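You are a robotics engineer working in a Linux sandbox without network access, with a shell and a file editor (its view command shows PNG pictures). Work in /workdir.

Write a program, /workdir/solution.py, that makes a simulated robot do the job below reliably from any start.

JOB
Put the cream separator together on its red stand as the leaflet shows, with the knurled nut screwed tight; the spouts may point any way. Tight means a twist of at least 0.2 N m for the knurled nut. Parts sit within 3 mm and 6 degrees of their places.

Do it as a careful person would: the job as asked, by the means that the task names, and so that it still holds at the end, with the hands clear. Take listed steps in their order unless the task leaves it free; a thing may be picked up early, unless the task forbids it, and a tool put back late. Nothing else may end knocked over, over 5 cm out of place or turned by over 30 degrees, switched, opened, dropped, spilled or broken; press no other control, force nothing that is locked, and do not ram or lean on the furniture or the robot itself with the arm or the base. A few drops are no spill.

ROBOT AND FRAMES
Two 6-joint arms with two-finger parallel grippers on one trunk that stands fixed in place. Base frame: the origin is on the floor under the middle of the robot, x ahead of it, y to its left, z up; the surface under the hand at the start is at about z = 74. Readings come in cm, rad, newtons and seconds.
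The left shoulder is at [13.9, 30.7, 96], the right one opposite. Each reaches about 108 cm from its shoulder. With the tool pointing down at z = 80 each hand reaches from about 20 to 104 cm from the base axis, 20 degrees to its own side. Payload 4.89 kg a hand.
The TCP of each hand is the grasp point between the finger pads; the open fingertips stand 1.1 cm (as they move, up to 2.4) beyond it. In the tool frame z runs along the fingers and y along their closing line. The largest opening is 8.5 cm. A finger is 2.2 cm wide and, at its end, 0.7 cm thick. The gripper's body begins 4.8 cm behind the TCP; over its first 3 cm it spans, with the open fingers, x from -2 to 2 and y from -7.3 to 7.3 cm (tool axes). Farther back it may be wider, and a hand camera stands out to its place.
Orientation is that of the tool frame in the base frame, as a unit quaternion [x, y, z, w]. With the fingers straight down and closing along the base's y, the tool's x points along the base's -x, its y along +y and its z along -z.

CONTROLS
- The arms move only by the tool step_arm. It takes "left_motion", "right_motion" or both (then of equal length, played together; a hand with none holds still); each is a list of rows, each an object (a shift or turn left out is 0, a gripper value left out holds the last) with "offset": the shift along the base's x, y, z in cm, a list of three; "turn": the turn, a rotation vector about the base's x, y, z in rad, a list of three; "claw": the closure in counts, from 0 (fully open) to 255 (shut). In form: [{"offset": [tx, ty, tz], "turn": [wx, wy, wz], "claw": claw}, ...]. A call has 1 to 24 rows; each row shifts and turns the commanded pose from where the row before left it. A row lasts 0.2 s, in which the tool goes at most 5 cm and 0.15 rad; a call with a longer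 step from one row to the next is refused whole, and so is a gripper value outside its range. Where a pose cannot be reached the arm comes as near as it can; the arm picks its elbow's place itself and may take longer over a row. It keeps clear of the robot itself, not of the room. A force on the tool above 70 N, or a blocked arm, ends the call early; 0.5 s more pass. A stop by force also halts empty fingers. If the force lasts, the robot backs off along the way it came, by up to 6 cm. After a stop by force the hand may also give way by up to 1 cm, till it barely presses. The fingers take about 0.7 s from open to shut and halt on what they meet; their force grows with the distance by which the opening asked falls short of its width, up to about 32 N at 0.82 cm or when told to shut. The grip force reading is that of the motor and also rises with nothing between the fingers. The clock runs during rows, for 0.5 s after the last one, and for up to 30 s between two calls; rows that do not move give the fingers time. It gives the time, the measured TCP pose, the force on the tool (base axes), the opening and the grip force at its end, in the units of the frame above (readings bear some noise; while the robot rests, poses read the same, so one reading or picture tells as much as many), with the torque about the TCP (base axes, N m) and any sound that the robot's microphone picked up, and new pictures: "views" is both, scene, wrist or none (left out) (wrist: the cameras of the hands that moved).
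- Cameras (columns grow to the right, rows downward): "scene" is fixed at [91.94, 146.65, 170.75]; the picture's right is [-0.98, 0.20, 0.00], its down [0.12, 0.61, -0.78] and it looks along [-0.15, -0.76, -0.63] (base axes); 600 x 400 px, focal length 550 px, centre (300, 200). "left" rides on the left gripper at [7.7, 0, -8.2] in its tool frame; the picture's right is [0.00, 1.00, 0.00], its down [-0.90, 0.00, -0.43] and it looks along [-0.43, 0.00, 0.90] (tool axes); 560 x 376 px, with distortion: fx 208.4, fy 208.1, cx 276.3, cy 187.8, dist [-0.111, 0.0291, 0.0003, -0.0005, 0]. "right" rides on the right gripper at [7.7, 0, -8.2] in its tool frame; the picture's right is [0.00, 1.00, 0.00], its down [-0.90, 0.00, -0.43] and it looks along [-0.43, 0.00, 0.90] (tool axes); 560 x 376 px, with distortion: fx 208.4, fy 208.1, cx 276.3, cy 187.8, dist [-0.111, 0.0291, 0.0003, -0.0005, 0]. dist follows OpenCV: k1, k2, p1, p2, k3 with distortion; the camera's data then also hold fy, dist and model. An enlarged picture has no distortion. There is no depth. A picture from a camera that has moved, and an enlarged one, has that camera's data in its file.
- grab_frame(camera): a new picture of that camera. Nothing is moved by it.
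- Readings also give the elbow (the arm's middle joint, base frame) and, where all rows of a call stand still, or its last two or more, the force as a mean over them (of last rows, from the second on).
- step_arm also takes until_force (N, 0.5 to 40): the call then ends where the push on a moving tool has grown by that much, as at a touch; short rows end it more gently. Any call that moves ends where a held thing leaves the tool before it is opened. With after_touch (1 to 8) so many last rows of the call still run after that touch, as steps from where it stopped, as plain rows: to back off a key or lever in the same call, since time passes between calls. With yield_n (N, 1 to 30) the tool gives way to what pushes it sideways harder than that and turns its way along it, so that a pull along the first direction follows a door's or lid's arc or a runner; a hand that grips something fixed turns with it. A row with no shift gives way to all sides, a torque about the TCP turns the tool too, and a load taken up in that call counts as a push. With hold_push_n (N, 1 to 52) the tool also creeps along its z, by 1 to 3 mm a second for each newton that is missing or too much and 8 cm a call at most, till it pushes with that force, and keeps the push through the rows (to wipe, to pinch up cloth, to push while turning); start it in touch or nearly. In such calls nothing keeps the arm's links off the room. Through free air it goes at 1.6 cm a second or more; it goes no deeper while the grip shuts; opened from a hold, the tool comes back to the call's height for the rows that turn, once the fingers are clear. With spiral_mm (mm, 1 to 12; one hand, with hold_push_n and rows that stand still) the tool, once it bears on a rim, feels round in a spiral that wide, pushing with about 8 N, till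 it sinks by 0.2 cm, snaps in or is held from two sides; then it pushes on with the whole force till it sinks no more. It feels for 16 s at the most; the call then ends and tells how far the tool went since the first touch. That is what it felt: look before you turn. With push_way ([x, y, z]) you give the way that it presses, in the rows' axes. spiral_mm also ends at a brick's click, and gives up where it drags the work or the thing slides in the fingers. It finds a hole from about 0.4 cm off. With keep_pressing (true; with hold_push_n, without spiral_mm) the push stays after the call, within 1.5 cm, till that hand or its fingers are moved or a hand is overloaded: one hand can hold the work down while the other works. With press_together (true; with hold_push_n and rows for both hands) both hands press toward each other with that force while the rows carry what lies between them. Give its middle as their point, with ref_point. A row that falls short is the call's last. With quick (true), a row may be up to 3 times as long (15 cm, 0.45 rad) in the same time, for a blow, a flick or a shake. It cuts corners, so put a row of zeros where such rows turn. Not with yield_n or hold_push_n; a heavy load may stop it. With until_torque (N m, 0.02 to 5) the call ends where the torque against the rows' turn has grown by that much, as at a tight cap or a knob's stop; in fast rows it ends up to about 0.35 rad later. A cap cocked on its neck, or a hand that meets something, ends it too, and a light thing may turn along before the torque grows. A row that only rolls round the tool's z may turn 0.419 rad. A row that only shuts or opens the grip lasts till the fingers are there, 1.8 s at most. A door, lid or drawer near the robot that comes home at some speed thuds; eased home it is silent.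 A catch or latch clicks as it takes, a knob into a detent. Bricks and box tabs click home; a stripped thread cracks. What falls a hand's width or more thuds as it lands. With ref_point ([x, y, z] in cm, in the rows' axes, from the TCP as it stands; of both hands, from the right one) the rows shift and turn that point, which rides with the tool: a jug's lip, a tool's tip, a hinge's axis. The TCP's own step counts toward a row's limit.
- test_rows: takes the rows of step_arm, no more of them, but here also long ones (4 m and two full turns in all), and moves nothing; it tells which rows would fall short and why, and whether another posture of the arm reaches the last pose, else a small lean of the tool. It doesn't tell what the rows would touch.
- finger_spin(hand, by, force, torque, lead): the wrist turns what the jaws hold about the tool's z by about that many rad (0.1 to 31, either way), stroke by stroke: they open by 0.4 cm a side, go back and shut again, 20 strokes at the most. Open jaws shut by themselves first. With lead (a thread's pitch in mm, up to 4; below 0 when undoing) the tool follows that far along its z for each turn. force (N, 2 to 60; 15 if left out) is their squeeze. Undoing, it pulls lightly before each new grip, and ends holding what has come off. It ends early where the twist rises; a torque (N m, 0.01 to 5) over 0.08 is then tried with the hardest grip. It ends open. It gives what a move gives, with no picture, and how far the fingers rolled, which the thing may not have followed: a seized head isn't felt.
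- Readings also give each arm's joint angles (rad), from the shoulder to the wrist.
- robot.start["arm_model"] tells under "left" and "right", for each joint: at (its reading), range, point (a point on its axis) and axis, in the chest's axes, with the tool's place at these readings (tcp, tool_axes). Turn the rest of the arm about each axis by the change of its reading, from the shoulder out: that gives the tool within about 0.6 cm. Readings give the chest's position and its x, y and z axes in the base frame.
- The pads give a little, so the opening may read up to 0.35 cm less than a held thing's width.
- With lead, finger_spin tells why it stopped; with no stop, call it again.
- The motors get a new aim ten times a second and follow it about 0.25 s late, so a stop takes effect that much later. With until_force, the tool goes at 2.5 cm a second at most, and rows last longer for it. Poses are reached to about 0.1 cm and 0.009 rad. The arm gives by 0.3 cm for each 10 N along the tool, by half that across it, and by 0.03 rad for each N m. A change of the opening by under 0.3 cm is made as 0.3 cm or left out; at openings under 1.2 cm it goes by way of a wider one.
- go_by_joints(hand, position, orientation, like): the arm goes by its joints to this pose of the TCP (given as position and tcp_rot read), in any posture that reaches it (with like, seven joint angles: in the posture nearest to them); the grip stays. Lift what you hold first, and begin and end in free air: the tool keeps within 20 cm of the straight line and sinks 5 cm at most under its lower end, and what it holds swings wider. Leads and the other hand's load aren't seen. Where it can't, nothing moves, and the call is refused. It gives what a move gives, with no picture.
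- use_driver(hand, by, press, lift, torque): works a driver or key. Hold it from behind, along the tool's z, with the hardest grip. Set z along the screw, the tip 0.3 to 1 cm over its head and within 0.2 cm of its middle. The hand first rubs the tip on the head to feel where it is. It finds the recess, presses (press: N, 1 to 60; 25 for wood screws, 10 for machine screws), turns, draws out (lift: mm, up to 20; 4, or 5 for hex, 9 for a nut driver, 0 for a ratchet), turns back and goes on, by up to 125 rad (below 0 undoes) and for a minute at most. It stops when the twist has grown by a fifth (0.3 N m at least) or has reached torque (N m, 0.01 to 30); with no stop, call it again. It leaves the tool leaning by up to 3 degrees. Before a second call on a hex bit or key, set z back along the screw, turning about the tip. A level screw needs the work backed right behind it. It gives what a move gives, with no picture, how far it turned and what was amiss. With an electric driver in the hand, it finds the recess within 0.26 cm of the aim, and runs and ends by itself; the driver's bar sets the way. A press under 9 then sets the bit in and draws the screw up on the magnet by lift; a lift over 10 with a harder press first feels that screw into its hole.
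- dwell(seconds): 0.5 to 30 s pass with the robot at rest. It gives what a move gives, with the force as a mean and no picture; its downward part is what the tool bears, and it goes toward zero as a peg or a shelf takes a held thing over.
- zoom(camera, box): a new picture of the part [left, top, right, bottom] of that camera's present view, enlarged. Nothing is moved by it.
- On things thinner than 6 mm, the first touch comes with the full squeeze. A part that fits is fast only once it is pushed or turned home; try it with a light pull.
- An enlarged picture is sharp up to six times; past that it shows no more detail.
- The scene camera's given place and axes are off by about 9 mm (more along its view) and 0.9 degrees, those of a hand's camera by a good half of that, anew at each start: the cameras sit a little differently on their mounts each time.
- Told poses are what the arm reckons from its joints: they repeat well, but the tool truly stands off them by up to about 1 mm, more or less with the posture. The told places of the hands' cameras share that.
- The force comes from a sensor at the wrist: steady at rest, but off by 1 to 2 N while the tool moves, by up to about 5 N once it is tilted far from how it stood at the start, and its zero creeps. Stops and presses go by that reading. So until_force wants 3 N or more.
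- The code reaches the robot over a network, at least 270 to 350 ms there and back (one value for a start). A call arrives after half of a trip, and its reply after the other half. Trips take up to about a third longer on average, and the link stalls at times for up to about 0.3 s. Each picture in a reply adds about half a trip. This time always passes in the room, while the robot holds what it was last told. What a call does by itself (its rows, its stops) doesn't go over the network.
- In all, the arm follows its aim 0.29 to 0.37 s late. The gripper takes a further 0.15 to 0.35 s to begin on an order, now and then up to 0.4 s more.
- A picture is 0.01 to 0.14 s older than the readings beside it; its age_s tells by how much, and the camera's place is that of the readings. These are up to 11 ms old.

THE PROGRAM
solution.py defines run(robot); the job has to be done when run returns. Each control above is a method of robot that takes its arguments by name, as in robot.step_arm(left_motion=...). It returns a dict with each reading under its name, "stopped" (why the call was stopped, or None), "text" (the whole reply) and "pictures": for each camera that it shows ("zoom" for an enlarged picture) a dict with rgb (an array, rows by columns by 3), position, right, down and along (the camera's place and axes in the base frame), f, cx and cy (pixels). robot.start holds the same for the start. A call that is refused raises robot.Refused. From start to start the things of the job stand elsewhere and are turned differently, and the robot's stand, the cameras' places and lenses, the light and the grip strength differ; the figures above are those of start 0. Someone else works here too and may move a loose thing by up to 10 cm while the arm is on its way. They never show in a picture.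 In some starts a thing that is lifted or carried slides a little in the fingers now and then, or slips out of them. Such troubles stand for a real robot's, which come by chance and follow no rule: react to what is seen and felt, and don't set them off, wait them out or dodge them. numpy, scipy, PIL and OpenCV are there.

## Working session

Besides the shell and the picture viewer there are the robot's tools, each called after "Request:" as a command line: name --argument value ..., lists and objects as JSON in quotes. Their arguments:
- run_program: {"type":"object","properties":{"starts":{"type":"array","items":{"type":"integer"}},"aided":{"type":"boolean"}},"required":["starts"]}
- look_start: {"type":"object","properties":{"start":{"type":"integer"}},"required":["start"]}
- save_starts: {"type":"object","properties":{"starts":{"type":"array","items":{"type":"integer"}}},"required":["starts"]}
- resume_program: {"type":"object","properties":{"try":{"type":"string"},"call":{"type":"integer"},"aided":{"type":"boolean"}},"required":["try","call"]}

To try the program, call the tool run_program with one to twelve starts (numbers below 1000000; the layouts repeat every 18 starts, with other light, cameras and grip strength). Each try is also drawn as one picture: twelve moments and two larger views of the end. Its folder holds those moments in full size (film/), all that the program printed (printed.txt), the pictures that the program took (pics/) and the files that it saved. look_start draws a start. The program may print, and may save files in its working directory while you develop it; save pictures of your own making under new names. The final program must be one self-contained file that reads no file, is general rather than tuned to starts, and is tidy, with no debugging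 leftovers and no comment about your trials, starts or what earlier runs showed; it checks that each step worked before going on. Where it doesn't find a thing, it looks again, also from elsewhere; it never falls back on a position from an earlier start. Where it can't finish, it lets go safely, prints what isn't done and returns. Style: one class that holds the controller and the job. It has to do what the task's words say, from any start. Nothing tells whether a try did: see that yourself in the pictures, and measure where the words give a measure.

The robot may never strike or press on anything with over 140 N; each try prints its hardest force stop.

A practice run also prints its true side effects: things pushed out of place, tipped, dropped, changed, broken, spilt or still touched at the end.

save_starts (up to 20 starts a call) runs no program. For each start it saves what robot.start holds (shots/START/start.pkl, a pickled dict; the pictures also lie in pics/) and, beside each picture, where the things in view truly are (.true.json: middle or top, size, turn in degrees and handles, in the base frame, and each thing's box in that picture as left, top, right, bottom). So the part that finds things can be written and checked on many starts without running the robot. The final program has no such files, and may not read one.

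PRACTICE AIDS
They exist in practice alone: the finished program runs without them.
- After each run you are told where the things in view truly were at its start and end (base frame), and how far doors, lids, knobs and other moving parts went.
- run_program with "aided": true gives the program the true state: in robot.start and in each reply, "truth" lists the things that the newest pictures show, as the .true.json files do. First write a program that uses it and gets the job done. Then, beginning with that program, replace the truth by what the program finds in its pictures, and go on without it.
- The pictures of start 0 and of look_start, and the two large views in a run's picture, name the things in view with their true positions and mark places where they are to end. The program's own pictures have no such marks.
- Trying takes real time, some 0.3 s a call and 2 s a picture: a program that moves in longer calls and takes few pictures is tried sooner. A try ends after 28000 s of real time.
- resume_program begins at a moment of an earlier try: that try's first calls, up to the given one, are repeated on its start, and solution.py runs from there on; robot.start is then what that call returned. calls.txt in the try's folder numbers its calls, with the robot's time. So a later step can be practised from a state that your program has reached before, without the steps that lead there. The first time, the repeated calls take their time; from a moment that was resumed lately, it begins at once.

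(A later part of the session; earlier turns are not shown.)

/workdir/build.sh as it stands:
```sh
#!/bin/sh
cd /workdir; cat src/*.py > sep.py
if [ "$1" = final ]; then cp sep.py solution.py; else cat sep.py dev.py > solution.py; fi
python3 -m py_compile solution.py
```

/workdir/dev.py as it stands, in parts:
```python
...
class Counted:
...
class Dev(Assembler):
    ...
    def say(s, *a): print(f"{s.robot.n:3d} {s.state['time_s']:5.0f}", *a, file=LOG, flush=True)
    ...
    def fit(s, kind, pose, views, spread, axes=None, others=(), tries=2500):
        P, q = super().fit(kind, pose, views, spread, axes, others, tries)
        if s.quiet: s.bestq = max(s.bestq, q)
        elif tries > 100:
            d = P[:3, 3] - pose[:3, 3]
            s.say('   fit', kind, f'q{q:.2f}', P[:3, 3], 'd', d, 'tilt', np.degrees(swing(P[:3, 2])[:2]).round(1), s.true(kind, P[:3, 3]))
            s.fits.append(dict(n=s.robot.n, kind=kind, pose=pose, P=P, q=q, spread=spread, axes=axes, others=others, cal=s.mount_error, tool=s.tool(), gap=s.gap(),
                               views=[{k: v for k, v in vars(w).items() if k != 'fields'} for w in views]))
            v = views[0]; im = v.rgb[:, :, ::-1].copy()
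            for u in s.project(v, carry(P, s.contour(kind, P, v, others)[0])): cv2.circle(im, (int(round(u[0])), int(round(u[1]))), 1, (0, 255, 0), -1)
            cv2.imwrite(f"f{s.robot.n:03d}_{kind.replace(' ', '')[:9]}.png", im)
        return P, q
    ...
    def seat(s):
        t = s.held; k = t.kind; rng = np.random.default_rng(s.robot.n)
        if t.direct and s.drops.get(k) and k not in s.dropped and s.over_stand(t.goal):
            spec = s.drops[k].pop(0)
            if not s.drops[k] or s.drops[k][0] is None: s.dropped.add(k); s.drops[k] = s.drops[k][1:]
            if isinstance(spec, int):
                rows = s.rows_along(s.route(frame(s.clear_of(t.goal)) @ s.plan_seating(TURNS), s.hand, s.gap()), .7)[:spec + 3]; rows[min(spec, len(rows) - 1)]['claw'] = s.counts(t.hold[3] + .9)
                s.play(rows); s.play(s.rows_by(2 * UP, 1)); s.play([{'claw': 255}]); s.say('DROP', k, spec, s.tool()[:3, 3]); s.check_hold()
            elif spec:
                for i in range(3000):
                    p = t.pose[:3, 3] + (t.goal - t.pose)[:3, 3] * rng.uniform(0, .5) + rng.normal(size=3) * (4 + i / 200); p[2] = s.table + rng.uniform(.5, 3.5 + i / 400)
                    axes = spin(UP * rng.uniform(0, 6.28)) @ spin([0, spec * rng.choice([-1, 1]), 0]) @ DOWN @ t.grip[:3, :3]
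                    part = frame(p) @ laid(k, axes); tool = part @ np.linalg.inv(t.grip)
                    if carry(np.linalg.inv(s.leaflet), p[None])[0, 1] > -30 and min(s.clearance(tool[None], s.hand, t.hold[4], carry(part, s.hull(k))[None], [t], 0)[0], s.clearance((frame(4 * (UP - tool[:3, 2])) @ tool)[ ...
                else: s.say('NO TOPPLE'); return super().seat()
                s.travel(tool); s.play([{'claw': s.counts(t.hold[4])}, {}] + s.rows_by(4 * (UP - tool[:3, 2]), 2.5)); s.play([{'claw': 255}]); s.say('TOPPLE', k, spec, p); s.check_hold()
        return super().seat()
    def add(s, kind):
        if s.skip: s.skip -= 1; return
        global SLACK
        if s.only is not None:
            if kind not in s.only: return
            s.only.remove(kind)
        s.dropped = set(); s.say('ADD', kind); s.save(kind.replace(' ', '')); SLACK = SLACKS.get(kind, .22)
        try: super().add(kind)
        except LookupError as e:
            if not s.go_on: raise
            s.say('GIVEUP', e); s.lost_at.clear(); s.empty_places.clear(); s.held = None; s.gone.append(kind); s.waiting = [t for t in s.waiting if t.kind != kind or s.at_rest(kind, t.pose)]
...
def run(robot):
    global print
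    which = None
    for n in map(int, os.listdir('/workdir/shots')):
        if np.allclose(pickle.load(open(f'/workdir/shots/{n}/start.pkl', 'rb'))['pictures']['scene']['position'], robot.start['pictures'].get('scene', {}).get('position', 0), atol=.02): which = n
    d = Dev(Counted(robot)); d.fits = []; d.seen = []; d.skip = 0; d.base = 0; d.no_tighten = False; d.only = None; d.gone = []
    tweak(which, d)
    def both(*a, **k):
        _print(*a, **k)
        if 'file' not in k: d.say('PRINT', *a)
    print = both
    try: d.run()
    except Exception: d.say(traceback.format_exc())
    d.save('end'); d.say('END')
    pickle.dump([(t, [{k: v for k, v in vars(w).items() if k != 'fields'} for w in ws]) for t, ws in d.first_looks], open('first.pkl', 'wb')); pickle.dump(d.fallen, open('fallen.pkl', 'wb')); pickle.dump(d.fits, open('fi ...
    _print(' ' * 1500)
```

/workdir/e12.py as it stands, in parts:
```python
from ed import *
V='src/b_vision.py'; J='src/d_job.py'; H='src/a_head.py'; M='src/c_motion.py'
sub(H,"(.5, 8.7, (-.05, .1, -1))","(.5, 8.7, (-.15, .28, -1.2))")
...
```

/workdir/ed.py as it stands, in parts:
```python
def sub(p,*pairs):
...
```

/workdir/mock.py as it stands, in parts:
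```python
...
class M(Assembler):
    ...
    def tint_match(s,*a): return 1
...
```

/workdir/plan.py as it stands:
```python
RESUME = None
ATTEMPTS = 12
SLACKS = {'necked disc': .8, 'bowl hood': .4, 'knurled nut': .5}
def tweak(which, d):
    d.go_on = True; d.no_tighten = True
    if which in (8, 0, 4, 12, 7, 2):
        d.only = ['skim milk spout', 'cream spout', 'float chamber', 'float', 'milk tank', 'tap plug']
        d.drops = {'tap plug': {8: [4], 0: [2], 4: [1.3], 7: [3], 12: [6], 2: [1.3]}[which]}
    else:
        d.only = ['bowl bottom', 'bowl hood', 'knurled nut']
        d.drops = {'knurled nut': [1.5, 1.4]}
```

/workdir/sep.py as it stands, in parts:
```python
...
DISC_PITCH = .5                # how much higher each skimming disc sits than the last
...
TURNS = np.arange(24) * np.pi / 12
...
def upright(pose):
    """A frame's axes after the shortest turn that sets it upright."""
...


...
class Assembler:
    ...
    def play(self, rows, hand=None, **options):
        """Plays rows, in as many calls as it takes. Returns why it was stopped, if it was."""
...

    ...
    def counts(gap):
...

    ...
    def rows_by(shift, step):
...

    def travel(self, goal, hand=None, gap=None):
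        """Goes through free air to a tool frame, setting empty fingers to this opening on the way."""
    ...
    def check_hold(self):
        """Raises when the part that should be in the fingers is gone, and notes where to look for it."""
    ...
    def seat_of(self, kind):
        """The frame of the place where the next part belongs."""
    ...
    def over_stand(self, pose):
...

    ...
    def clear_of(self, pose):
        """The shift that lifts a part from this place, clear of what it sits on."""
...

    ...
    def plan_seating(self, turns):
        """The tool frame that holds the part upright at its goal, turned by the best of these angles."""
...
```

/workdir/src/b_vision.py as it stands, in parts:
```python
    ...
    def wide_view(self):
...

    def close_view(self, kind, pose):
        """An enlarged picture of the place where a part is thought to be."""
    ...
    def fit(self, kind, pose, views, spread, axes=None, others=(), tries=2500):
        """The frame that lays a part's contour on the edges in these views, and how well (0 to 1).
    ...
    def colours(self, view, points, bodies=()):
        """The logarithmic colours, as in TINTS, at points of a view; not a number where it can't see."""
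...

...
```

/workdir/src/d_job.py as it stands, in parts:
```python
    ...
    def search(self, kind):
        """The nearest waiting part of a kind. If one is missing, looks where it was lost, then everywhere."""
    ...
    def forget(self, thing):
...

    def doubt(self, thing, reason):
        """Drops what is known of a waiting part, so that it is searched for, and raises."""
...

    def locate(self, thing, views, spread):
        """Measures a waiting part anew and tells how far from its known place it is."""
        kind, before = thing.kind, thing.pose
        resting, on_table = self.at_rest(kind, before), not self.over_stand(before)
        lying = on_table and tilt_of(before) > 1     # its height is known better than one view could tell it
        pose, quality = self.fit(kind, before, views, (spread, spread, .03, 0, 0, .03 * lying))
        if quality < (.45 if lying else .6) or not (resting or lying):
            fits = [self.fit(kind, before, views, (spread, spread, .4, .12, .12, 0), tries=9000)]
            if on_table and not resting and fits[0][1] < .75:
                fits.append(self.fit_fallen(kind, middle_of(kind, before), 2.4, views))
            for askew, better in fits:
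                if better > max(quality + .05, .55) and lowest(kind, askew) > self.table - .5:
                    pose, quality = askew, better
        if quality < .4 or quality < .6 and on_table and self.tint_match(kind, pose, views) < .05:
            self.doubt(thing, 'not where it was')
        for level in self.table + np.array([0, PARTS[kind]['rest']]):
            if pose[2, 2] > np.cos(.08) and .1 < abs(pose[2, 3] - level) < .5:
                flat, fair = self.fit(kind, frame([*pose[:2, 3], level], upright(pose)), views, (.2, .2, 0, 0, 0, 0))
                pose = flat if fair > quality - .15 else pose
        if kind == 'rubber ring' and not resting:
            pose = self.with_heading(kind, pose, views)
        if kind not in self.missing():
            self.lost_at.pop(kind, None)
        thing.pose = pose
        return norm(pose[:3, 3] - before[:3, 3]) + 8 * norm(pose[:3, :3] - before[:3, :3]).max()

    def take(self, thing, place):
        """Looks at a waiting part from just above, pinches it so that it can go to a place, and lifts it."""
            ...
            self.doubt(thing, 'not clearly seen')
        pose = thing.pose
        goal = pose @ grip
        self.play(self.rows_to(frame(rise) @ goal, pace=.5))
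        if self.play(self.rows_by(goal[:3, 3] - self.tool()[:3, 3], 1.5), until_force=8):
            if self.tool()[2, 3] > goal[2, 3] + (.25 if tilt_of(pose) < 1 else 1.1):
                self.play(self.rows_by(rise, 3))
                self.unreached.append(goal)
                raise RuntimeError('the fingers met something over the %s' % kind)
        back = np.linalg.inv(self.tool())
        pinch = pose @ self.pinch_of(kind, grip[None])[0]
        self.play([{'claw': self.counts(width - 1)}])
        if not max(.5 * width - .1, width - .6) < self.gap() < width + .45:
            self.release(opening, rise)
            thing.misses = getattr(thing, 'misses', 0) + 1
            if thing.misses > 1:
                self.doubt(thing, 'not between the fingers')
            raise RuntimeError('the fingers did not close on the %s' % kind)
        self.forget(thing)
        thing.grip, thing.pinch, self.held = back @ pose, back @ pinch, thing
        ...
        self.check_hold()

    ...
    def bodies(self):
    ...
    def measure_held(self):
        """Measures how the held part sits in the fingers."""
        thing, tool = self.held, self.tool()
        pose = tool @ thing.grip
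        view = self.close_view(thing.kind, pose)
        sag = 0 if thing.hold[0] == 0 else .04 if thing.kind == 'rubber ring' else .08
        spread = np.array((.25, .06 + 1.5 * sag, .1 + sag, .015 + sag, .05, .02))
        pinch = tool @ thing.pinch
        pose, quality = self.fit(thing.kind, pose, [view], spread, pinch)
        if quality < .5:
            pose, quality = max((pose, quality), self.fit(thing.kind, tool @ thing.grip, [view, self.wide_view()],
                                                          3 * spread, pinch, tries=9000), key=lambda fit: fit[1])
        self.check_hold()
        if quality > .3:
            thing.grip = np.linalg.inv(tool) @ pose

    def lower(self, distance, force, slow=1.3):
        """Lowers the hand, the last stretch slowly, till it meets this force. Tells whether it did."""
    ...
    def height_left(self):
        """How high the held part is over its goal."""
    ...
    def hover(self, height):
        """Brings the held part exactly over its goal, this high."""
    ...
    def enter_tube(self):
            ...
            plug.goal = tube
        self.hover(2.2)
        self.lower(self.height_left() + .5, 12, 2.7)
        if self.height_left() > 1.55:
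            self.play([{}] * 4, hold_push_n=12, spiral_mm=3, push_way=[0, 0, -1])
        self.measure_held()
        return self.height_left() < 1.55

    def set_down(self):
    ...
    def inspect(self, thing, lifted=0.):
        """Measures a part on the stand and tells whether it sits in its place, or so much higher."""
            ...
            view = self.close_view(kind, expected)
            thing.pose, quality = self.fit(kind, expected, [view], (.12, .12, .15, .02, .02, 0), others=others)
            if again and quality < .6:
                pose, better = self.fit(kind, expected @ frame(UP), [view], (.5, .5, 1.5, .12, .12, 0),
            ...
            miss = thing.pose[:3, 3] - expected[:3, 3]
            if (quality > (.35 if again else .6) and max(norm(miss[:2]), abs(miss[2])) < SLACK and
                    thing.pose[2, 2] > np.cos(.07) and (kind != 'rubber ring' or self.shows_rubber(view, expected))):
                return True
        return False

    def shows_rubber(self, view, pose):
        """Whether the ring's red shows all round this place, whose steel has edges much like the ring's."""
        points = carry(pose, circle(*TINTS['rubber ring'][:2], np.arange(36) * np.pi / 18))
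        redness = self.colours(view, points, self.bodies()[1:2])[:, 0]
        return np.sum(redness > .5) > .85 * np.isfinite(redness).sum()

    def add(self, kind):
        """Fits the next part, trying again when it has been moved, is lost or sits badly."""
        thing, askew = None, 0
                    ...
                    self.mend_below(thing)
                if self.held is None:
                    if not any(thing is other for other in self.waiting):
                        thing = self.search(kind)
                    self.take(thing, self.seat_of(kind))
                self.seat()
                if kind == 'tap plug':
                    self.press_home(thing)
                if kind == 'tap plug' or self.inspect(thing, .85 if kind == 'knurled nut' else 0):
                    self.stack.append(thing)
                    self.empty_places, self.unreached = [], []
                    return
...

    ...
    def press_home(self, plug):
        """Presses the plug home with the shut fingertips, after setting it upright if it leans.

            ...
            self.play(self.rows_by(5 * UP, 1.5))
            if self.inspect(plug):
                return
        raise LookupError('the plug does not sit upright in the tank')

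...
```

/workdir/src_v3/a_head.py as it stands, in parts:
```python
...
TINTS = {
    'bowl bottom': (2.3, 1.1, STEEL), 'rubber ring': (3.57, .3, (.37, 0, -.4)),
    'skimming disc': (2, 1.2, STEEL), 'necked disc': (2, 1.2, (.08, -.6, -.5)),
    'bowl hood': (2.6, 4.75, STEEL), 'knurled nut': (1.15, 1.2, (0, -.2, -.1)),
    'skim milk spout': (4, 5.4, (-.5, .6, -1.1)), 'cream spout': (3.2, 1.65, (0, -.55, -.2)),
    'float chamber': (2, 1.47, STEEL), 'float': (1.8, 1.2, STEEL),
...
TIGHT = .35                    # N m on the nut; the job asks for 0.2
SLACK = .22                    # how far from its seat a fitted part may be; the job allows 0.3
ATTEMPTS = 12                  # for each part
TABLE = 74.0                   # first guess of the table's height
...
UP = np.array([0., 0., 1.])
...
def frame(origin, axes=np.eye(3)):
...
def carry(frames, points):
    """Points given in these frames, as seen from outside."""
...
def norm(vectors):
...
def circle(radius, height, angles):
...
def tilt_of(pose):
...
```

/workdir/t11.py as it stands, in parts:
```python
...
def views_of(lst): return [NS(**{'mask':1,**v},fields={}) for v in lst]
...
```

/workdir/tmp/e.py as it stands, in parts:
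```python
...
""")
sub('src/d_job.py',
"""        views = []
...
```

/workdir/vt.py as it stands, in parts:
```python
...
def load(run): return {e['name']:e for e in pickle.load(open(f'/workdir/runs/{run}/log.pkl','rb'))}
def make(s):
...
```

```bash
cd /workdir; cat ed.py; cat > e13.py <<'E'
from ed import *
J='src/d_job.py'
sub(J,'''        """Measures how the held part sits in the fingers."""
        thing, tool = self.held, self.tool()
        pose = tool @ thing.grip
        view = self.close_view(thing.kind, pose)
        sag = 0 if thing.hold[0] == 0 else .04 if thing.kind == 'rubber ring' else .08
        spread = np.array((.25, .06 + 1.5 * sag, .1 + sag, .015 + sag, .05, .02))
        pinch = tool @ thing.pinch
        pose, quality = self.fit(thing.kind, pose, [view], spread, pinch)
        if quality < .5:
            pose, quality = max((pose, quality), self.fit(thing.kind, tool @ thing.grip, [view, self.wide_view()],
                                                          3 * spread, pinch, tries=9000), key=lambda fit: fit[1])
        self.check_hold()
        if quality > .3:
            thing.grip = np.linalg.inv(tool) @ pose
''','''        """Measures how the held part sits in the fingers, where it may have slid. Tells whether it is seen."""
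        thing, tool = self.held, self.tool()
        kind, pose, pinch = thing.kind, tool @ thing.grip, tool @ thing.pinch
        views = [self.close_view(kind, pose)]
        sag = 0 if thing.hold[0] == 0 else .04 if kind == 'rubber ring' else .08
        spread = np.array((.25, .06 + 1.5 * sag, .1 + sag, .015 + sag, .05, .02))
        fits = [self.fit(kind, pose, views, spread, pinch)]
        for slide in () if sag else (-1.35, -.9, -.45, .6, 1.2, 1.8, 2.4):
            slid, quality = self.fit(kind, frame(slide * UP) @ pose, views, (.1, .06, .2, .015, .02, .02), pinch,
                                     tries=600)
            fits.append((slid, quality - .06))
        if max(quality for _, quality in fits) < .5:
            fits.append(self.fit(kind, pose, views + [self.wide_view()], 3 * spread, pinch, tries=9000))
        pose, quality = max(fits, key=lambda fit: fit[1])
        self.check_hold()
        if quality > .3:
            thing.grip = np.linalg.inv(tool) @ pose
        return quality > .3
''',
'''        self.hover(2.2)
        self.lower(self.height_left() + .5, 12, 2.7)
        if self.height_left() > 1.55:
            self.play([{}] * 4, hold_push_n=12, spiral_mm=3, push_way=[0, 0, -1])
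        self.measure_held()
        return self.height_left() < 1.55
''','''        self.hover(2.4)
        if self.lower(self.height_left() - 1.3, 4) and self.height_left() > 1.6:
            self.play([{}] * 4, hold_push_n=12, spiral_mm=3, push_way=[0, 0, -1])
        else:
            self.lower(self.height_left() + .5, 12, 2)
        return self.measure_held() and self.height_left() < 1.55
''',
'''            if (quality > (.35 if again else .6) and max(norm(miss[:2]), abs(miss[2])) < SLACK and
                    thing.pose[2, 2] > np.cos(.07) and (kind != 'rubber ring' or self.shows_rubber(view, expected))):
                return True
        return False

    def shows_rubber(self, view, pose):
        """Whether the ring's red shows all round this place, whose steel has edges much like the ring's."""
        points = carry(pose, circle(*TINTS['rubber ring'][:2], np.arange(36) * np.pi / 18))
        redness = self.colours(view, points, self.bodies()[1:2])[:, 0]
        return np.sum(redness > .5) > .85 * np.isfinite(redness).sum()
''','''            placed = max(norm(miss[:2]), miss[2], -miss[2] / 1.5) < SLACK and tilt_of(thing.pose) < .07
            if placed and quality > (.35 if again else .6) and self.rubber_share(kind, expected, view) > .85:
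                return True
        return False

    def rubber_share(self, kind, pose, view):
        """For the ring, how much of this place shows its red, as the bowl's steel has edges much like its own."""
        if kind != 'rubber ring':
            return 1
        redness = self.colours(view, carry(pose, circle(*TINTS[kind][:2], np.arange(36) * np.pi / 18)),
                               self.bodies()[1:2])[:, 0]
        return np.sum(redness > .5) / max(np.isfinite(redness).sum(), 1)
''')
sub('src/a_head.py','SLACK = .22 ','SLACK = .25 ','ATTEMPTS = 12 ','ATTEMPTS = 15 ')
E
python3 e13.py; grep -n "SLACK" src/*.py; python3 montage.py tmp/a.png 2 1 $(ls runs/032_start129/film/* | tail -2) $(ls runs/032_start129/pics/*.png | tail -2); ls runs/032_start129/film runs/032_start129/pics | tr '\n' ' ' | cut -c1-2500
```

```text
def sub(p,*pairs):
    s=open(p).read()
    for a,b in zip(pairs[::2],pairs[1::2]):
        assert s.count(a)==1,(p,a,s.count(a))
        s=s.replace(a,b)
    open(p,'w').write(s)
def block(p,start,end,new):
    s=open(p).read(); i=s.index(start); j=s.index(end,i) if end else len(s); open(p,'w').write(s[:i]+new+s[j:])
src/a_head.py:107:SLACK = .25                    # how far from its seat a fitted part may be; the job allows 0.3
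src/d_job.py:364:        return not touched or self.height_left() < max(short + SLACK, 1.1 if kind == 'knurled nut' else .5)
src/d_job.py:432:            placed = max(norm(miss[:2]), miss[2], -miss[2] / 1.5) < SLACK and tilt_of(thing.pose) < .07
runs/032_start129/film: 00_0s.png 01_12s.png 02_31s.png 03_54s.png 04_69s.png 05_88s.png 06_104s.png 07_134s.png 08_159s.png 09_184s.png 10_219s.png 11_232s.png  runs/032_start129/pics: 000_left.json 000_left.png 000_right.json 000_right.png 000_scene.json 000_scene.png 004_right.json 004_right.png 005_zoom.json 005_zoom.png 007_right.json 007_right.png 008_zoom.json 008_zoom.png 011_right.json 011_right.png 012_zoom.json 012_zoom.png 014_zoom.json 014_zoom.png 017_zoom.json 017_zoom.png 019_zoom.json 019_zoom.png 022_zoom.json 022_zoom.png 024_right.json 024_right.png 026_zoom.json 026_zoom.png 028_right.json 028_right.png 029_zoom.json 029_zoom.png 032_zoom.json 032_zoom.png 040_zoom.json 040_zoom.png 046_zoom.json 046_zoom.png 049_zoom.json 049_zoom.png 058_zoom.json 058_zoom.png 064_zoom.json 064_zoom.png 071_zoom.json 071_zoom.png 077_zoom.json 077_zoom.png 083_zoom.json 083_zoom.png 089_zoom.json 089_zoom.png 095_zoom.json 095_zoom.png 101_zoom.json 101_zoom.png 107_zoom.json 107_zoom.png 113_zoom.json 113_zoom.png 120_zoom.json 120_zoom.png 
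```

View /workdir/tmp/a.png

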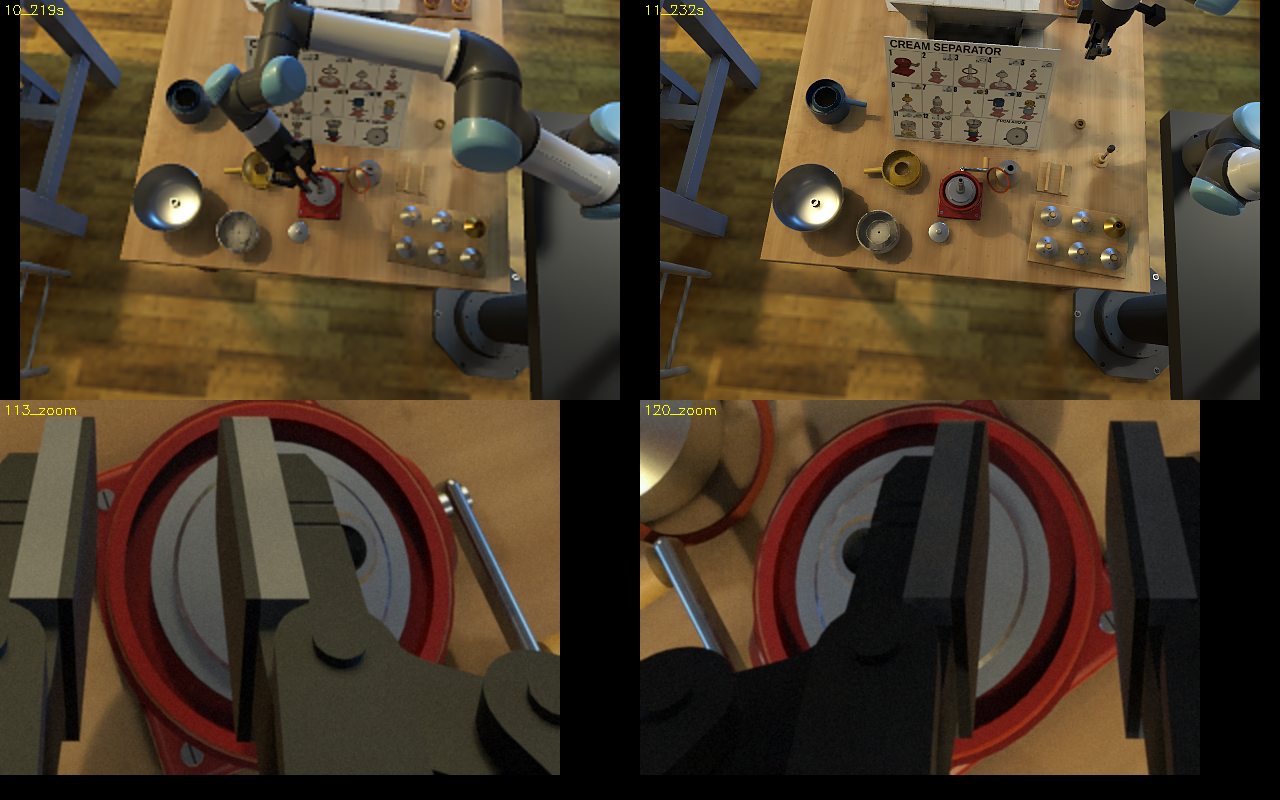

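```bash
cd /workdir; grep -n "rubber_share\|shows_rubber\|ATTEMPTS\|for slide in" src/*.py dev.py plan.py mock.py; cat mock.py | head -60
```

```text
src/a_head.py:108:ATTEMPTS = 15                  # for each part
src/d_job.py:307:        for slide in () if sag else (-1.35, -.9, -.45, .6, 1.2, 1.8, 2.4):
src/d_job.py:433:            if placed and quality > (.35 if again else .6) and self.rubber_share(kind, expected, view) > .85:
src/d_job.py:437:    def rubber_share(self, kind, pose, view):
src/d_job.py:448:        for _ in range(ATTEMPTS):
dev.py:56:    def shows_rubber(s, view, pose):
dev.py:58:        return super().shows_rubber(view, pose)
plan.py:2:ATTEMPTS = 12
mock.py:37:    def shows_rubber(s,*a): return True
"""kinematic stand-in for planner debugging: vision answers from truth"""
from vt import *
class Refused(Exception): pass
class Mock:
    Refused=Refused
    def __init__(s,n):
        s.n=n; s.start=pickle.load(open(f'shots/{n}/start.pkl','rb')); s.st={k:v for k,v in s.start.items()}; s.t=0; s.A=None; s.calls=0; s.minroom=[]
    def step_arm(s,until_force=None,until_torque=None,hold_push_n=None,spiral_mm=None,push_way=None,**k):
        (h,rows),=k.items(); h=h.split('_')[0]; A=s.A; assert 0<len(rows)<=24; s.st=dict(s.st); s.st['stopped']=None; s.t+=.9; s.calls+=1
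        T=frame(s.st[h+'_position'],Rotation.from_quat(s.st[h+'_tcp_rot']).as_matrix())
        for r in rows:
            o,w=np.array(r.get('offset',[0,0,0])),np.array(r.get('turn',[0,0,0.]))
            assert norm(o)<=5 and (norm(w)<=.15 or (norm(o)==0 and norm(w)<.419)),r
            T=frame(T[:3,3]+o,spin(w)@T[:3,:3]); s.t+=max(.2,norm(o)/2.5 if until_force else 0)
            if A.arm(T[None],h,0)[2][0]<-1: print('   UNREACH',h,T[:3,3],A.arm(T[None],h,0)[2])
            if 'claw' in r:
                s.st[h+'_finger_gap']=max(8.5*(1-r['claw']/255),s.width if len(rows)==1 or A.held else 0); s.t+=1 if len(r)==1 else 0
            if until_force in (5,12) and A.held and (T@A.held.grip)[2,3]<A.held.goal[2,3]+(.85 if 'nut' in A.held.kind else 0): s.st['stopped']='force'; break
            if until_torque:
                s.rolled+=norm(w)
                if s.rolled>33: s.st['stopped']='torque'; break
        s.st[h+'_position']=T[:3,3]; s.st[h+'_tcp_rot']=Rotation.from_matrix(T[:3,:3]).as_quat(); return s.st
    def zoom(s,camera,box): s.t+=.6; return {'pictures':{'zoom':s.start['pictures'][camera]}}
    def grab_frame(s,camera): s.t+=.6; return s.start
class M(Assembler):
    def spot_stand(s,v): return np.array([72.55,-26.1,74] if s.B else [69.65,32.95,74]),2
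    LF={2:(80.9,23.35,-133.8),3:(72.65,-42.7,179.6),4:(74.5,-40,176.5),5:(81.5,23.25,-131.7),6:(83.35,27.1,-135.2),7:(74.1,-41.35,179.3),0:(83.6,24.55,-136.3),10:(82.7,26.8,-130.5),11:(80.4,26.55,-137.4),14:(81.46,24,-137.5),8:(82.2,23.8,-133.5),9:(79,25.3,-133.2)}
    def find_leaflet(s,v):
        if s.robot.n in s.LF: x,y,a=s.LF[s.robot.n]; s.leaflet=frame([x,y,74])@turned(np.radians(a)); return
        s.leaflet=frame([74+s.j*.5,-41.5+s.j*.6,74])@turned(3.125) if s.B else frame([82+s.j*.7,23.3+s.j*.7,74])@turned(-2.356)
    def calibrate(s,v,f): return 1
    def recognise(s,v,fallen=False):
        if not hasattr(s,'all'): s.all=[NS(kind=k,pose=frame(p)@turned(a-(1.57 if 'ring' in k else 0))) for k,p,a in s.T]
        s.waiting=[t for t in s.all if not any(t is u for u in s.stack)]
    def fit(s,kind,pose,*a,**k): return pose,.9
    def tint_match(s,*a): return 1
    def shows_rubber(s,*a): return True
    def twist_home(s,*a): return True
    def drag(s,sp,p): s.robot.width=1.4; a=sp.pose[:3,3].copy(); r=s.pipe_pinch(sp,sp.pose)[1]; super().drag(sp,p); s.note.append(f"DRAG r{r:.1f} t{p[:3,2].round(2)} {a[:2].round(1)}->{sp.pose[:2,3].round(1)} wall{s.ways_to_take(sp)[2].max():.1f}")
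    def swing_pipe(s,sp): super().swing_pipe(sp); s.note.append(f"SWING ->{np.degrees(np.arctan2(*sp.pose[1::-1,0])):.0f}")
    def plan_sweep(s,sp,pts):
        w=super().plan_sweep(sp,pts)
        if w is not None: s.note.append(f'sweep r{s.room_without(sp,w,1.8).round(1)} t{w[:,:2,2].round(2).tolist()} yaw{s.poses_of(w,s.hand)[:,3].round(1)}')
        return w
    def with_heading(s,k,p,v): return p
    def plan_grip(s,t): s.robot.width=t.hold[3]; return super().plan_grip(t)
    def take(s,t,p): super().take(t,p); q=s.poses_of(s.tool()[None],s.hand)[0]; s.note.append(f"{t.kind[:8]} y{q[3]:.1f} t{-q[5]:.1f} r{s.clearance(frame(-3*UP)@s.tool()[None],s.hand,2,near=s.waiting[:0]+[t])[0]:.1f}")
    def hold_hood(s,t):
        s.robot.width=7.2; super().hold_hood(t); s.robot.width=2.95; s.robot.rolled=0; q=s.poses_of(s.tool(s.helper)[None],s.helper)[0]; s.note.append(f"HOLD y{q[3]:.2f} t{-q[5]:.1f} r{s.clearance(s.tool(s.helper)[None],s.helper,8,near=s.stack)[0]:.1f}")
    def roll_rows(s,a,st):
        if a>0 and not s.note[-1].startswith('str'): s.note.append(f'stroke {a:.1f}')
        return super().roll_rows(a,st)
if __name__=='__main__':
  for n in map(int,sys.argv[1:]):
    r=Mock(n); A=M(r); r.A=A; A.B=n in(3,4,7); A.T=truth(n); A.note=[]; A.j=(n%3-1)*2; t0=time.time(); r.width=0
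    if len(A.T)!=16: print(n,'truth has',len(A.T),'missing',set(ORDER)-{t[0] for t in A.T})
    A.run(); print(n,f't={r.t:.0f} calls={r.calls} cpu={time.time()-t0:.0f}','|'.join(A.note))
```

```bash
cd /workdir; cat > e14.py <<'E'
from ed import *
J='src/d_job.py'
sub(J,'''    def locate(self, thing, views, spread):
''','''    def missed(self, thing, reason):
        """Raises after a grip that has failed. After several, the part is searched for anew."""
        thing.misses = getattr(thing, 'misses', 0) + 1
        if thing.misses > 2:
            self.doubt(thing, 'not where it seemed to be')
        raise RuntimeError('the fingers %s the %s' % (reason, thing.kind))

    def fit_on_stand(self, kind, seat, views):
        """The best frame for a part that has fallen onto the stand anyhow, and how well it fits."""
        fits = []
        for shift in (.5 * UP, *circle(1.5, 1, TURNS[::4])):
            pose, quality = self.fit(kind, frame(shift) @ seat, views, (.6, .6, .8, .15, .15, 0),
                                     others=self.bodies()[1:2], tries=5000)
            fits.append((pose, quality * min(1, 1.5 * self.rubber_share(kind, pose, views[-1]))))
        return max(fits, key=lambda fit: fit[1])

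    def locate(self, thing, views, spread):
''',
'''        if quality < .4 or quality < .6 and on_table and self.tint_match(kind, pose, views) < .05:
''','''        if not on_table:
            seat = frame(self.seat_of(kind)[:3, 3], upright(before))
            if quality < .5 or self.rubber_share(kind, pose, views[-1]) < .6:
                pose, quality = self.fit_on_stand(kind, seat, views)
            if norm((pose - seat)[:2, 3]) < .5 and pose[2, 3] < seat[2, 3] - 1.5 * SLACK:
                quality = 0     # those are the edges of the part beneath
        if quality < .4 or quality < .6 and on_table and self.tint_match(kind, pose, views) < .05:
''',
'''                raise RuntimeError('the fingers met something over the %s' % kind)
''','''                self.missed(thing, 'met something over')
''',
'''            thing.misses = getattr(thing, 'misses', 0) + 1
            if thing.misses > 1:
                self.doubt(thing, 'not between the fingers')
            raise RuntimeError('the fingers did not close on the %s' % kind)
''','''            self.missed(thing, 'did not close on')
''',
'''                if self.held is None:
                    if not any(thing is other for other in self.waiting):
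                        thing = self.search(kind)
                    self.take(thing, self.seat_of(kind))
                self.seat()
                if kind == 'tap plug':
                    self.press_home(thing)
                if kind == 'tap plug' or self.inspect(thing, .85 if kind == 'knurled nut' else 0):
                    self.stack.append(thing)
''','''                if self.held is None and not any(thing is other for other in self.waiting):
                    thing = self.search(kind)
                if self.put_on(thing):
                    self.forget(thing)
                    self.stack.append(thing)
''',
'''    def add(self, kind):
''','''    def put_on(self, thing):
        """Takes a part to its seat, unless it has fallen into it. Tells whether it sits well there."""
        lifted = .85 if thing.kind == 'knurled nut' else 0     # it rests on the start of its thread
        if self.held is None:
            if self.over_stand(thing.pose) and self.inspect(thing, lifted):
                return True
            self.take(thing, self.seat_of(thing.kind))
        self.seat()
        return self.press_home(thing) if thing.kind == 'tap plug' else self.inspect(thing, lifted)

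    def add(self, kind):
''',
'''            if self.inspect(plug):
                return
''','''            if self.inspect(plug):
                return True
''')
sub('dev.py','''    def shows_rubber(s, view, pose):
        s.say('   redness', s.colours(view, carry(pose, circle(3.57, .3, np.arange(12) * np.pi / 6)), s.bodies()[1:2])[:, 0], 'steel', s.colours(view, carry(pose, circle(2.6, .6, np.arange(6) * np.pi / 3)), s.bodies()[1:2])[:, 0])
        return super().shows_rubber(view, pose)
''','''    def rubber_share(s, kind, pose, view):
        r = super().rubber_share(kind, pose, view)
        if kind == 'rubber ring': s.say('   rubber', round(r, 2))
        return r
''',"SLACKS.get(kind, .22)","SLACKS.get(kind, .25)",
"        elif tries > 100:\n","        elif tries > 100 and (tries != 600 or q > .55):\n")
sub('mock.py',"def shows_rubber(s,*a): return True","def rubber_share(s,*a): return 1","until_force in (5,12)","until_force in (4,5,12)")
E
python3 e14.py
cat > t62.py <<'E'
from t11 import *
import glob
# a disc that is absent: what does the inspection read for the one beneath?
res=[]
for d in sorted(glob.glob('runs/02[19]_start*'))[:9]:
    if not os.path.exists(d+'/fits.pkl'): continue
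    F=[f for f in pickle.load(open(d+'/fits.pkl','rb')) if f['kind']=='skimming disc' and tuple(f['spread'])==(.12,.12,.15,.02,.02,0)]
    for f in F[::2]:
        A=make(int(d.split('start')[1])); A.mount_error=f['cal']; v=views_of(f['views']); E=frame(.5*UP)@f['pose']
        P,q=A.fit(f['kind'],E,v,f['spread'],others=f['others']); res.append((f['P'][2,3]-f['pose'][2,3],P[2,3]-E[2,3],q))
print(np.array(res).T)
E
python3 t62.py; python3 mock.py 0 3 | cut -c1-500
```

```text
[]
The separator is put together.
0 t=583 calls=169 cpu=10 bowl bot y-0.7 t-0.0 r6.8|rubber r y-2.3 t-0.8 r3.2|skimming y0.0 t-0.0 r3.9|skimming y0.3 t-0.0 r4.2|skimming y0.0 t-0.0 r3.8|skimming y0.3 t-0.0 r4.3|skimming y-0.3 t-0.0 r4.2|necked d y-0.3 t-0.0 r5.6|bowl hoo y0.0 t-0.0 r3.0|knurled  y0.5 t-0.0 r4.2|HOLD y0.00 t1.2 r1.0|stroke 5.9|skim mil y-2.4 t-0.8 r5.4|cream sp y-0.1 t-0.0 r5.1|float ch y-0.1 t-0.0 r4.6|float y-0.5 t-0.0 r1.6|milk tan y-0.5 t-0.0 r12.4|tap plug y-0.6 t-0.0 r9.5
The separator is put together.
3 t=672 calls=194 cpu=23 bowl bot y-0.2 t-0.0 r8.3|rubber r y0.2 t-0.8 r1.9|skimming y-0.9 t-0.0 r3.9|skimming y-0.6 t-0.0 r4.2|skimming y-0.9 t-0.0 r3.9|skimming y-0.6 t-0.0 r4.2|skimming y-1.2 t-0.0 r4.3|necked d y-1.2 t-0.0 r5.8|bowl hoo y-0.1 t-0.0 r1.5|knurled  y-0.0 t-0.0 r4.3|HOLD y-1.13 t1.2 r3.2|stroke 5.8|tap plug y-0.1 t-0.0 r10.9|sweep r[ 5.1  3.5  5.2  6.3  8.   9.  10.9] t[[0.32, -0.55], [0.32, -0.55], [0.32, -0.55], [0.32, -0.55], [0.32, -0.55], [0.32, -0.55], [0.32, -0.55]] yaw[-
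```

```bash
cd /workdir; sed -i "s#runs/02\[19\]_start\*'))\[:9\]#runs/0[12]*_start*'))[::-1]#; s#for f in F\[::2\]:#for f in F[::2] if len(res)<30 else []:#" t62.py; python3 t62.py; cat > plan.py <<'E'
RESUME = None
SLACKS = {}
def tweak(which, d): pass
E
./build.sh; awk 'length>120{print FILENAME": "FNR}' src/*.py
```

```text
[[-0.08 -0.09 -0.15 -0.12 -0.12 -0.15 -0.08 -0.12 -0.1  -0.12 -0.15 -0.16 -0.08 -0.08 -0.12 -0.08 -0.1  -0.12 -0.12 -0.12 -0.06 -0.07 -0.11 -0.03 -0.07 -0.11 -0.12 -0.13 -0.12 -0.12]
 [-0.55 -0.55 -0.63 -0.45 -0.31 -0.62 -0.54 -0.13 -0.56 -0.59 -0.62 -0.63 -0.55 -0.55 -0.59 -0.55 -0.58 -0.33 -0.46 -0.59 -0.26 -0.55 -0.4  -0.48 -0.54 -0.39 -0.16 -0.6  -0.48 -0.42]
 [ 0.76  0.75  0.81  0.74  0.75  0.85  0.84  0.74  0.78  0.84  0.88  0.89  0.88  0.9   0.9   0.88  0.85  0.77  0.88  0.86  0.74  0.89  0.8   0.87  0.77  0.75  0.78  0.84  0.79  0.82]]
```

```bash
cd /workdir; cat > t62.py <<'E'
from t11 import *
import glob
res=[]
for d in sorted(glob.glob('runs/0[12]*_start*'))[::-1]:
    if not os.path.exists(d+'/fits.pkl') or len(res)>60: continue
    F=[f for f in pickle.load(open(d+'/fits.pkl','rb')) if f['kind']=='skimming disc' and tuple(f['spread'])==(.12,.12,.15,.02,.02,0) and f['q']>.6]
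    for f in F:
        A=make(int(d.split('start')[1])); A.mount_error=f['cal']; v=views_of(f['views']); r=[]
        for dz in (.5,0,-.5):
            P,q=A.fit(f['kind'],frame(dz*UP)@f['pose'],v,f['spread'],others=f['others']); r+=[P[2,3]-f['pose'][2,3],q]
        res.append(r)
R=np.array(res); print(len(R))
for m in (0,.02,.04):
    present=np.where(R[:,5]>R[:,3]+m,R[:,4],R[:,2]); absent=np.where(R[:,3]>R[:,1]+m,R[:,2],R[:,0])-.5
    print(m,'false reject',(present<-.375).sum(),'false accept',(absent>-.375).sum())
E
python3 t62.py
```

```text
62
0 false reject 0 false accept 1
0.02 false reject 0 false accept 2
0.04 false reject 0 false accept 3
```

```bash
cd /workdir; cat > e15.py <<'E'
from ed import *
J='src/d_job.py'
sub(J,'''            thing.pose, quality = self.fit(kind, expected, [view], (.12, .12, .15, .02, .02, 0), others=others)
''','''            drops = (0, DISC_PITCH) if kind == 'skimming disc' else (0,)     # it may be the disc beneath that shows
            fits = [self.fit(kind, frame(-drop * UP) @ expected, [view], (.12, .12, .15, .02, .02, 0), others=others)
                    for drop in drops]
            thing.pose, quality = max(fits, key=lambda fit: fit[1])
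''',
'''    def fit_on_stand(self, kind, seat, views):
        """The best frame for a part that has fallen onto the stand anyhow, and how well it fits."""
        fits = []
        for shift in (.5 * UP, *circle(1.5, 1, TURNS[::4])):
            pose, quality = self.fit(kind, frame(shift) @ seat, views, (.6, .6, .8, .15, .15, 0),
                                     others=self.bodies()[1:2], tries=5000)
            fits.append((pose, quality * min(1, 1.5 * self.rubber_share(kind, pose, views[-1]))))
        return max(fits, key=lambda fit: fit[1])
''','''    def fit_on_stand(self, kind, guess, views):
        """The best frame for a part that has fallen onto the stand anyhow, and how well it fits."""
        seat, fits = frame(self.seat_of(kind)[:3, 3], upright(guess)), []
        starts = [(guess, .2), (frame(-DISC_PITCH * UP) @ seat, .2)]
        for start, scale in starts + [(frame(shift) @ seat, 1) for shift in (UP, *circle(1.5, 1, TURNS[::4]))]:
            pose, quality = self.fit(kind, start, views, scale * np.array((.6, .6, .8, .15, .15, 0)),
                                     others=self.bodies()[1:2], tries=5000)
            fits.append((pose, quality * min(1, 1.5 * self.rubber_share(kind, pose, views[-1])) - .05 * scale))
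        pose, quality = max(fits, key=lambda fit: fit[1])
        beneath = norm((pose - seat)[:2, 3]) < .5 and pose[2, 3] < seat[2, 3] - 1.5 * SLACK
        return pose, 0 if beneath else quality
''',
'''            seat = frame(self.seat_of(kind)[:3, 3], upright(before))
            if quality < .5 or self.rubber_share(kind, pose, views[-1]) < .6:
                pose, quality = self.fit_on_stand(kind, seat, views)
            if norm((pose - seat)[:2, 3]) < .5 and pose[2, 3] < seat[2, 3] - 1.5 * SLACK:
                quality = 0     # those are the edges of the part beneath
''','''            pose, quality = self.fit_on_stand(kind, pose, views)
''')
E
python3 e15.py; ./build.sh; awk 'length>120{print FILENAME": "FNR}' src/*.py; python3 mock.py 0 | cut -c1-100; grep -n "upright(guess)" -B3 -A12 src/d_job.py
```

```text
The separator is put together.
0 t=583 calls=169 cpu=10 bowl bot y-0.7 t-0.0 r6.8|rubber r y-2.3 t-0.8 r3.2|skimming y0.0 t-0.0 r3.
130-
131-    def fit_on_stand(self, kind, guess, views):
132-        """The best frame for a part that has fallen onto the stand anyhow, and how well it fits."""
133:        seat, fits = frame(self.seat_of(kind)[:3, 3], upright(guess)), []
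134-        starts = [(guess, .2), (frame(-DISC_PITCH * UP) @ seat, .2)]
135-        for start, scale in starts + [(frame(shift) @ seat, 1) for shift in (UP, *circle(1.5, 1, TURNS[::4]))]:
136-            pose, quality = self.fit(kind, start, views, scale * np.array((.6, .6, .8, .15, .15, 0)),
137-                                     others=self.bodies()[1:2], tries=5000)
138-            fits.append((pose, quality * min(1, 1.5 * self.rubber_share(kind, pose, views[-1])) - .05 * scale))
139-        pose, quality = max(fits, key=lambda fit: fit[1])
140-        beneath = norm((pose - seat)[:2, 3]) < .5 and pose[2, 3] < seat[2, 3] - 1.5 * SLACK
141-        return pose, 0 if beneath else quality
142-
143-    def locate(self, thing, views, spread):
144-        """Measures a waiting part anew and tells how far from its known place it is."""
145-        kind, before = thing.kind, thing.pose
```

```bash
cd /workdir; cat > e16.py <<'E'
from ed import *
sub('dev.py','''            elif spec:
''','''            elif isinstance(spec, tuple):
                s.travel(frame(s.clear_of(t.goal) + spec) @ s.plan_seating(TURNS)); s.play([{'claw': s.counts(t.hold[3] + .9)}, {}]); s.play(s.rows_by(2 * UP, 1)); s.play([{'claw': 255}]); s.say('DROP AT GOAL', k, spec); s.check_hold()
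            elif spec:
''','''    d = Dev(Counted(robot))''','''    for n in range(120, 132):
        if np.allclose(__import__('json').load(open(f'/workdir/runs/032_start{n}/pics/000_scene.json'))['position'], robot.start['pictures'].get('scene', {}).get('position', 0), atol=.02): which = n
    d = Dev(Counted(robot))''')
E
python3 e16.py; cat > plan.py <<'E'
RESUME = None
SLACKS = {}
def tweak(which, d):
    if which == 123: d.only = ['bowl bottom', 'rubber ring']
    if which == 126: d.only = ['bowl bottom']
    if which == 129: d.only = ['bowl bottom', 'rubber ring', 'bowl hood']; d.go_on = True
    if which == 1: d.only = ['bowl bottom', 'rubber ring', 'skimming disc', 'skimming disc']; d.go_on = True; d.drops = {'rubber ring': [(1.2, .5, 0)], 'skimming disc': [(0, 0, 0), None, (1.3, 0, 0)]}
    if which == 6: d.only = ['bowl bottom', 'rubber ring', 'skimming disc', 'skimming disc']; d.go_on = True; d.drops = {'rubber ring': [(0, 0, 0)], 'skimming disc': [(-.5, .6, 0), None, (0, 2.2, 0)]}
E
./build.sh
```

```text
(no output)
```

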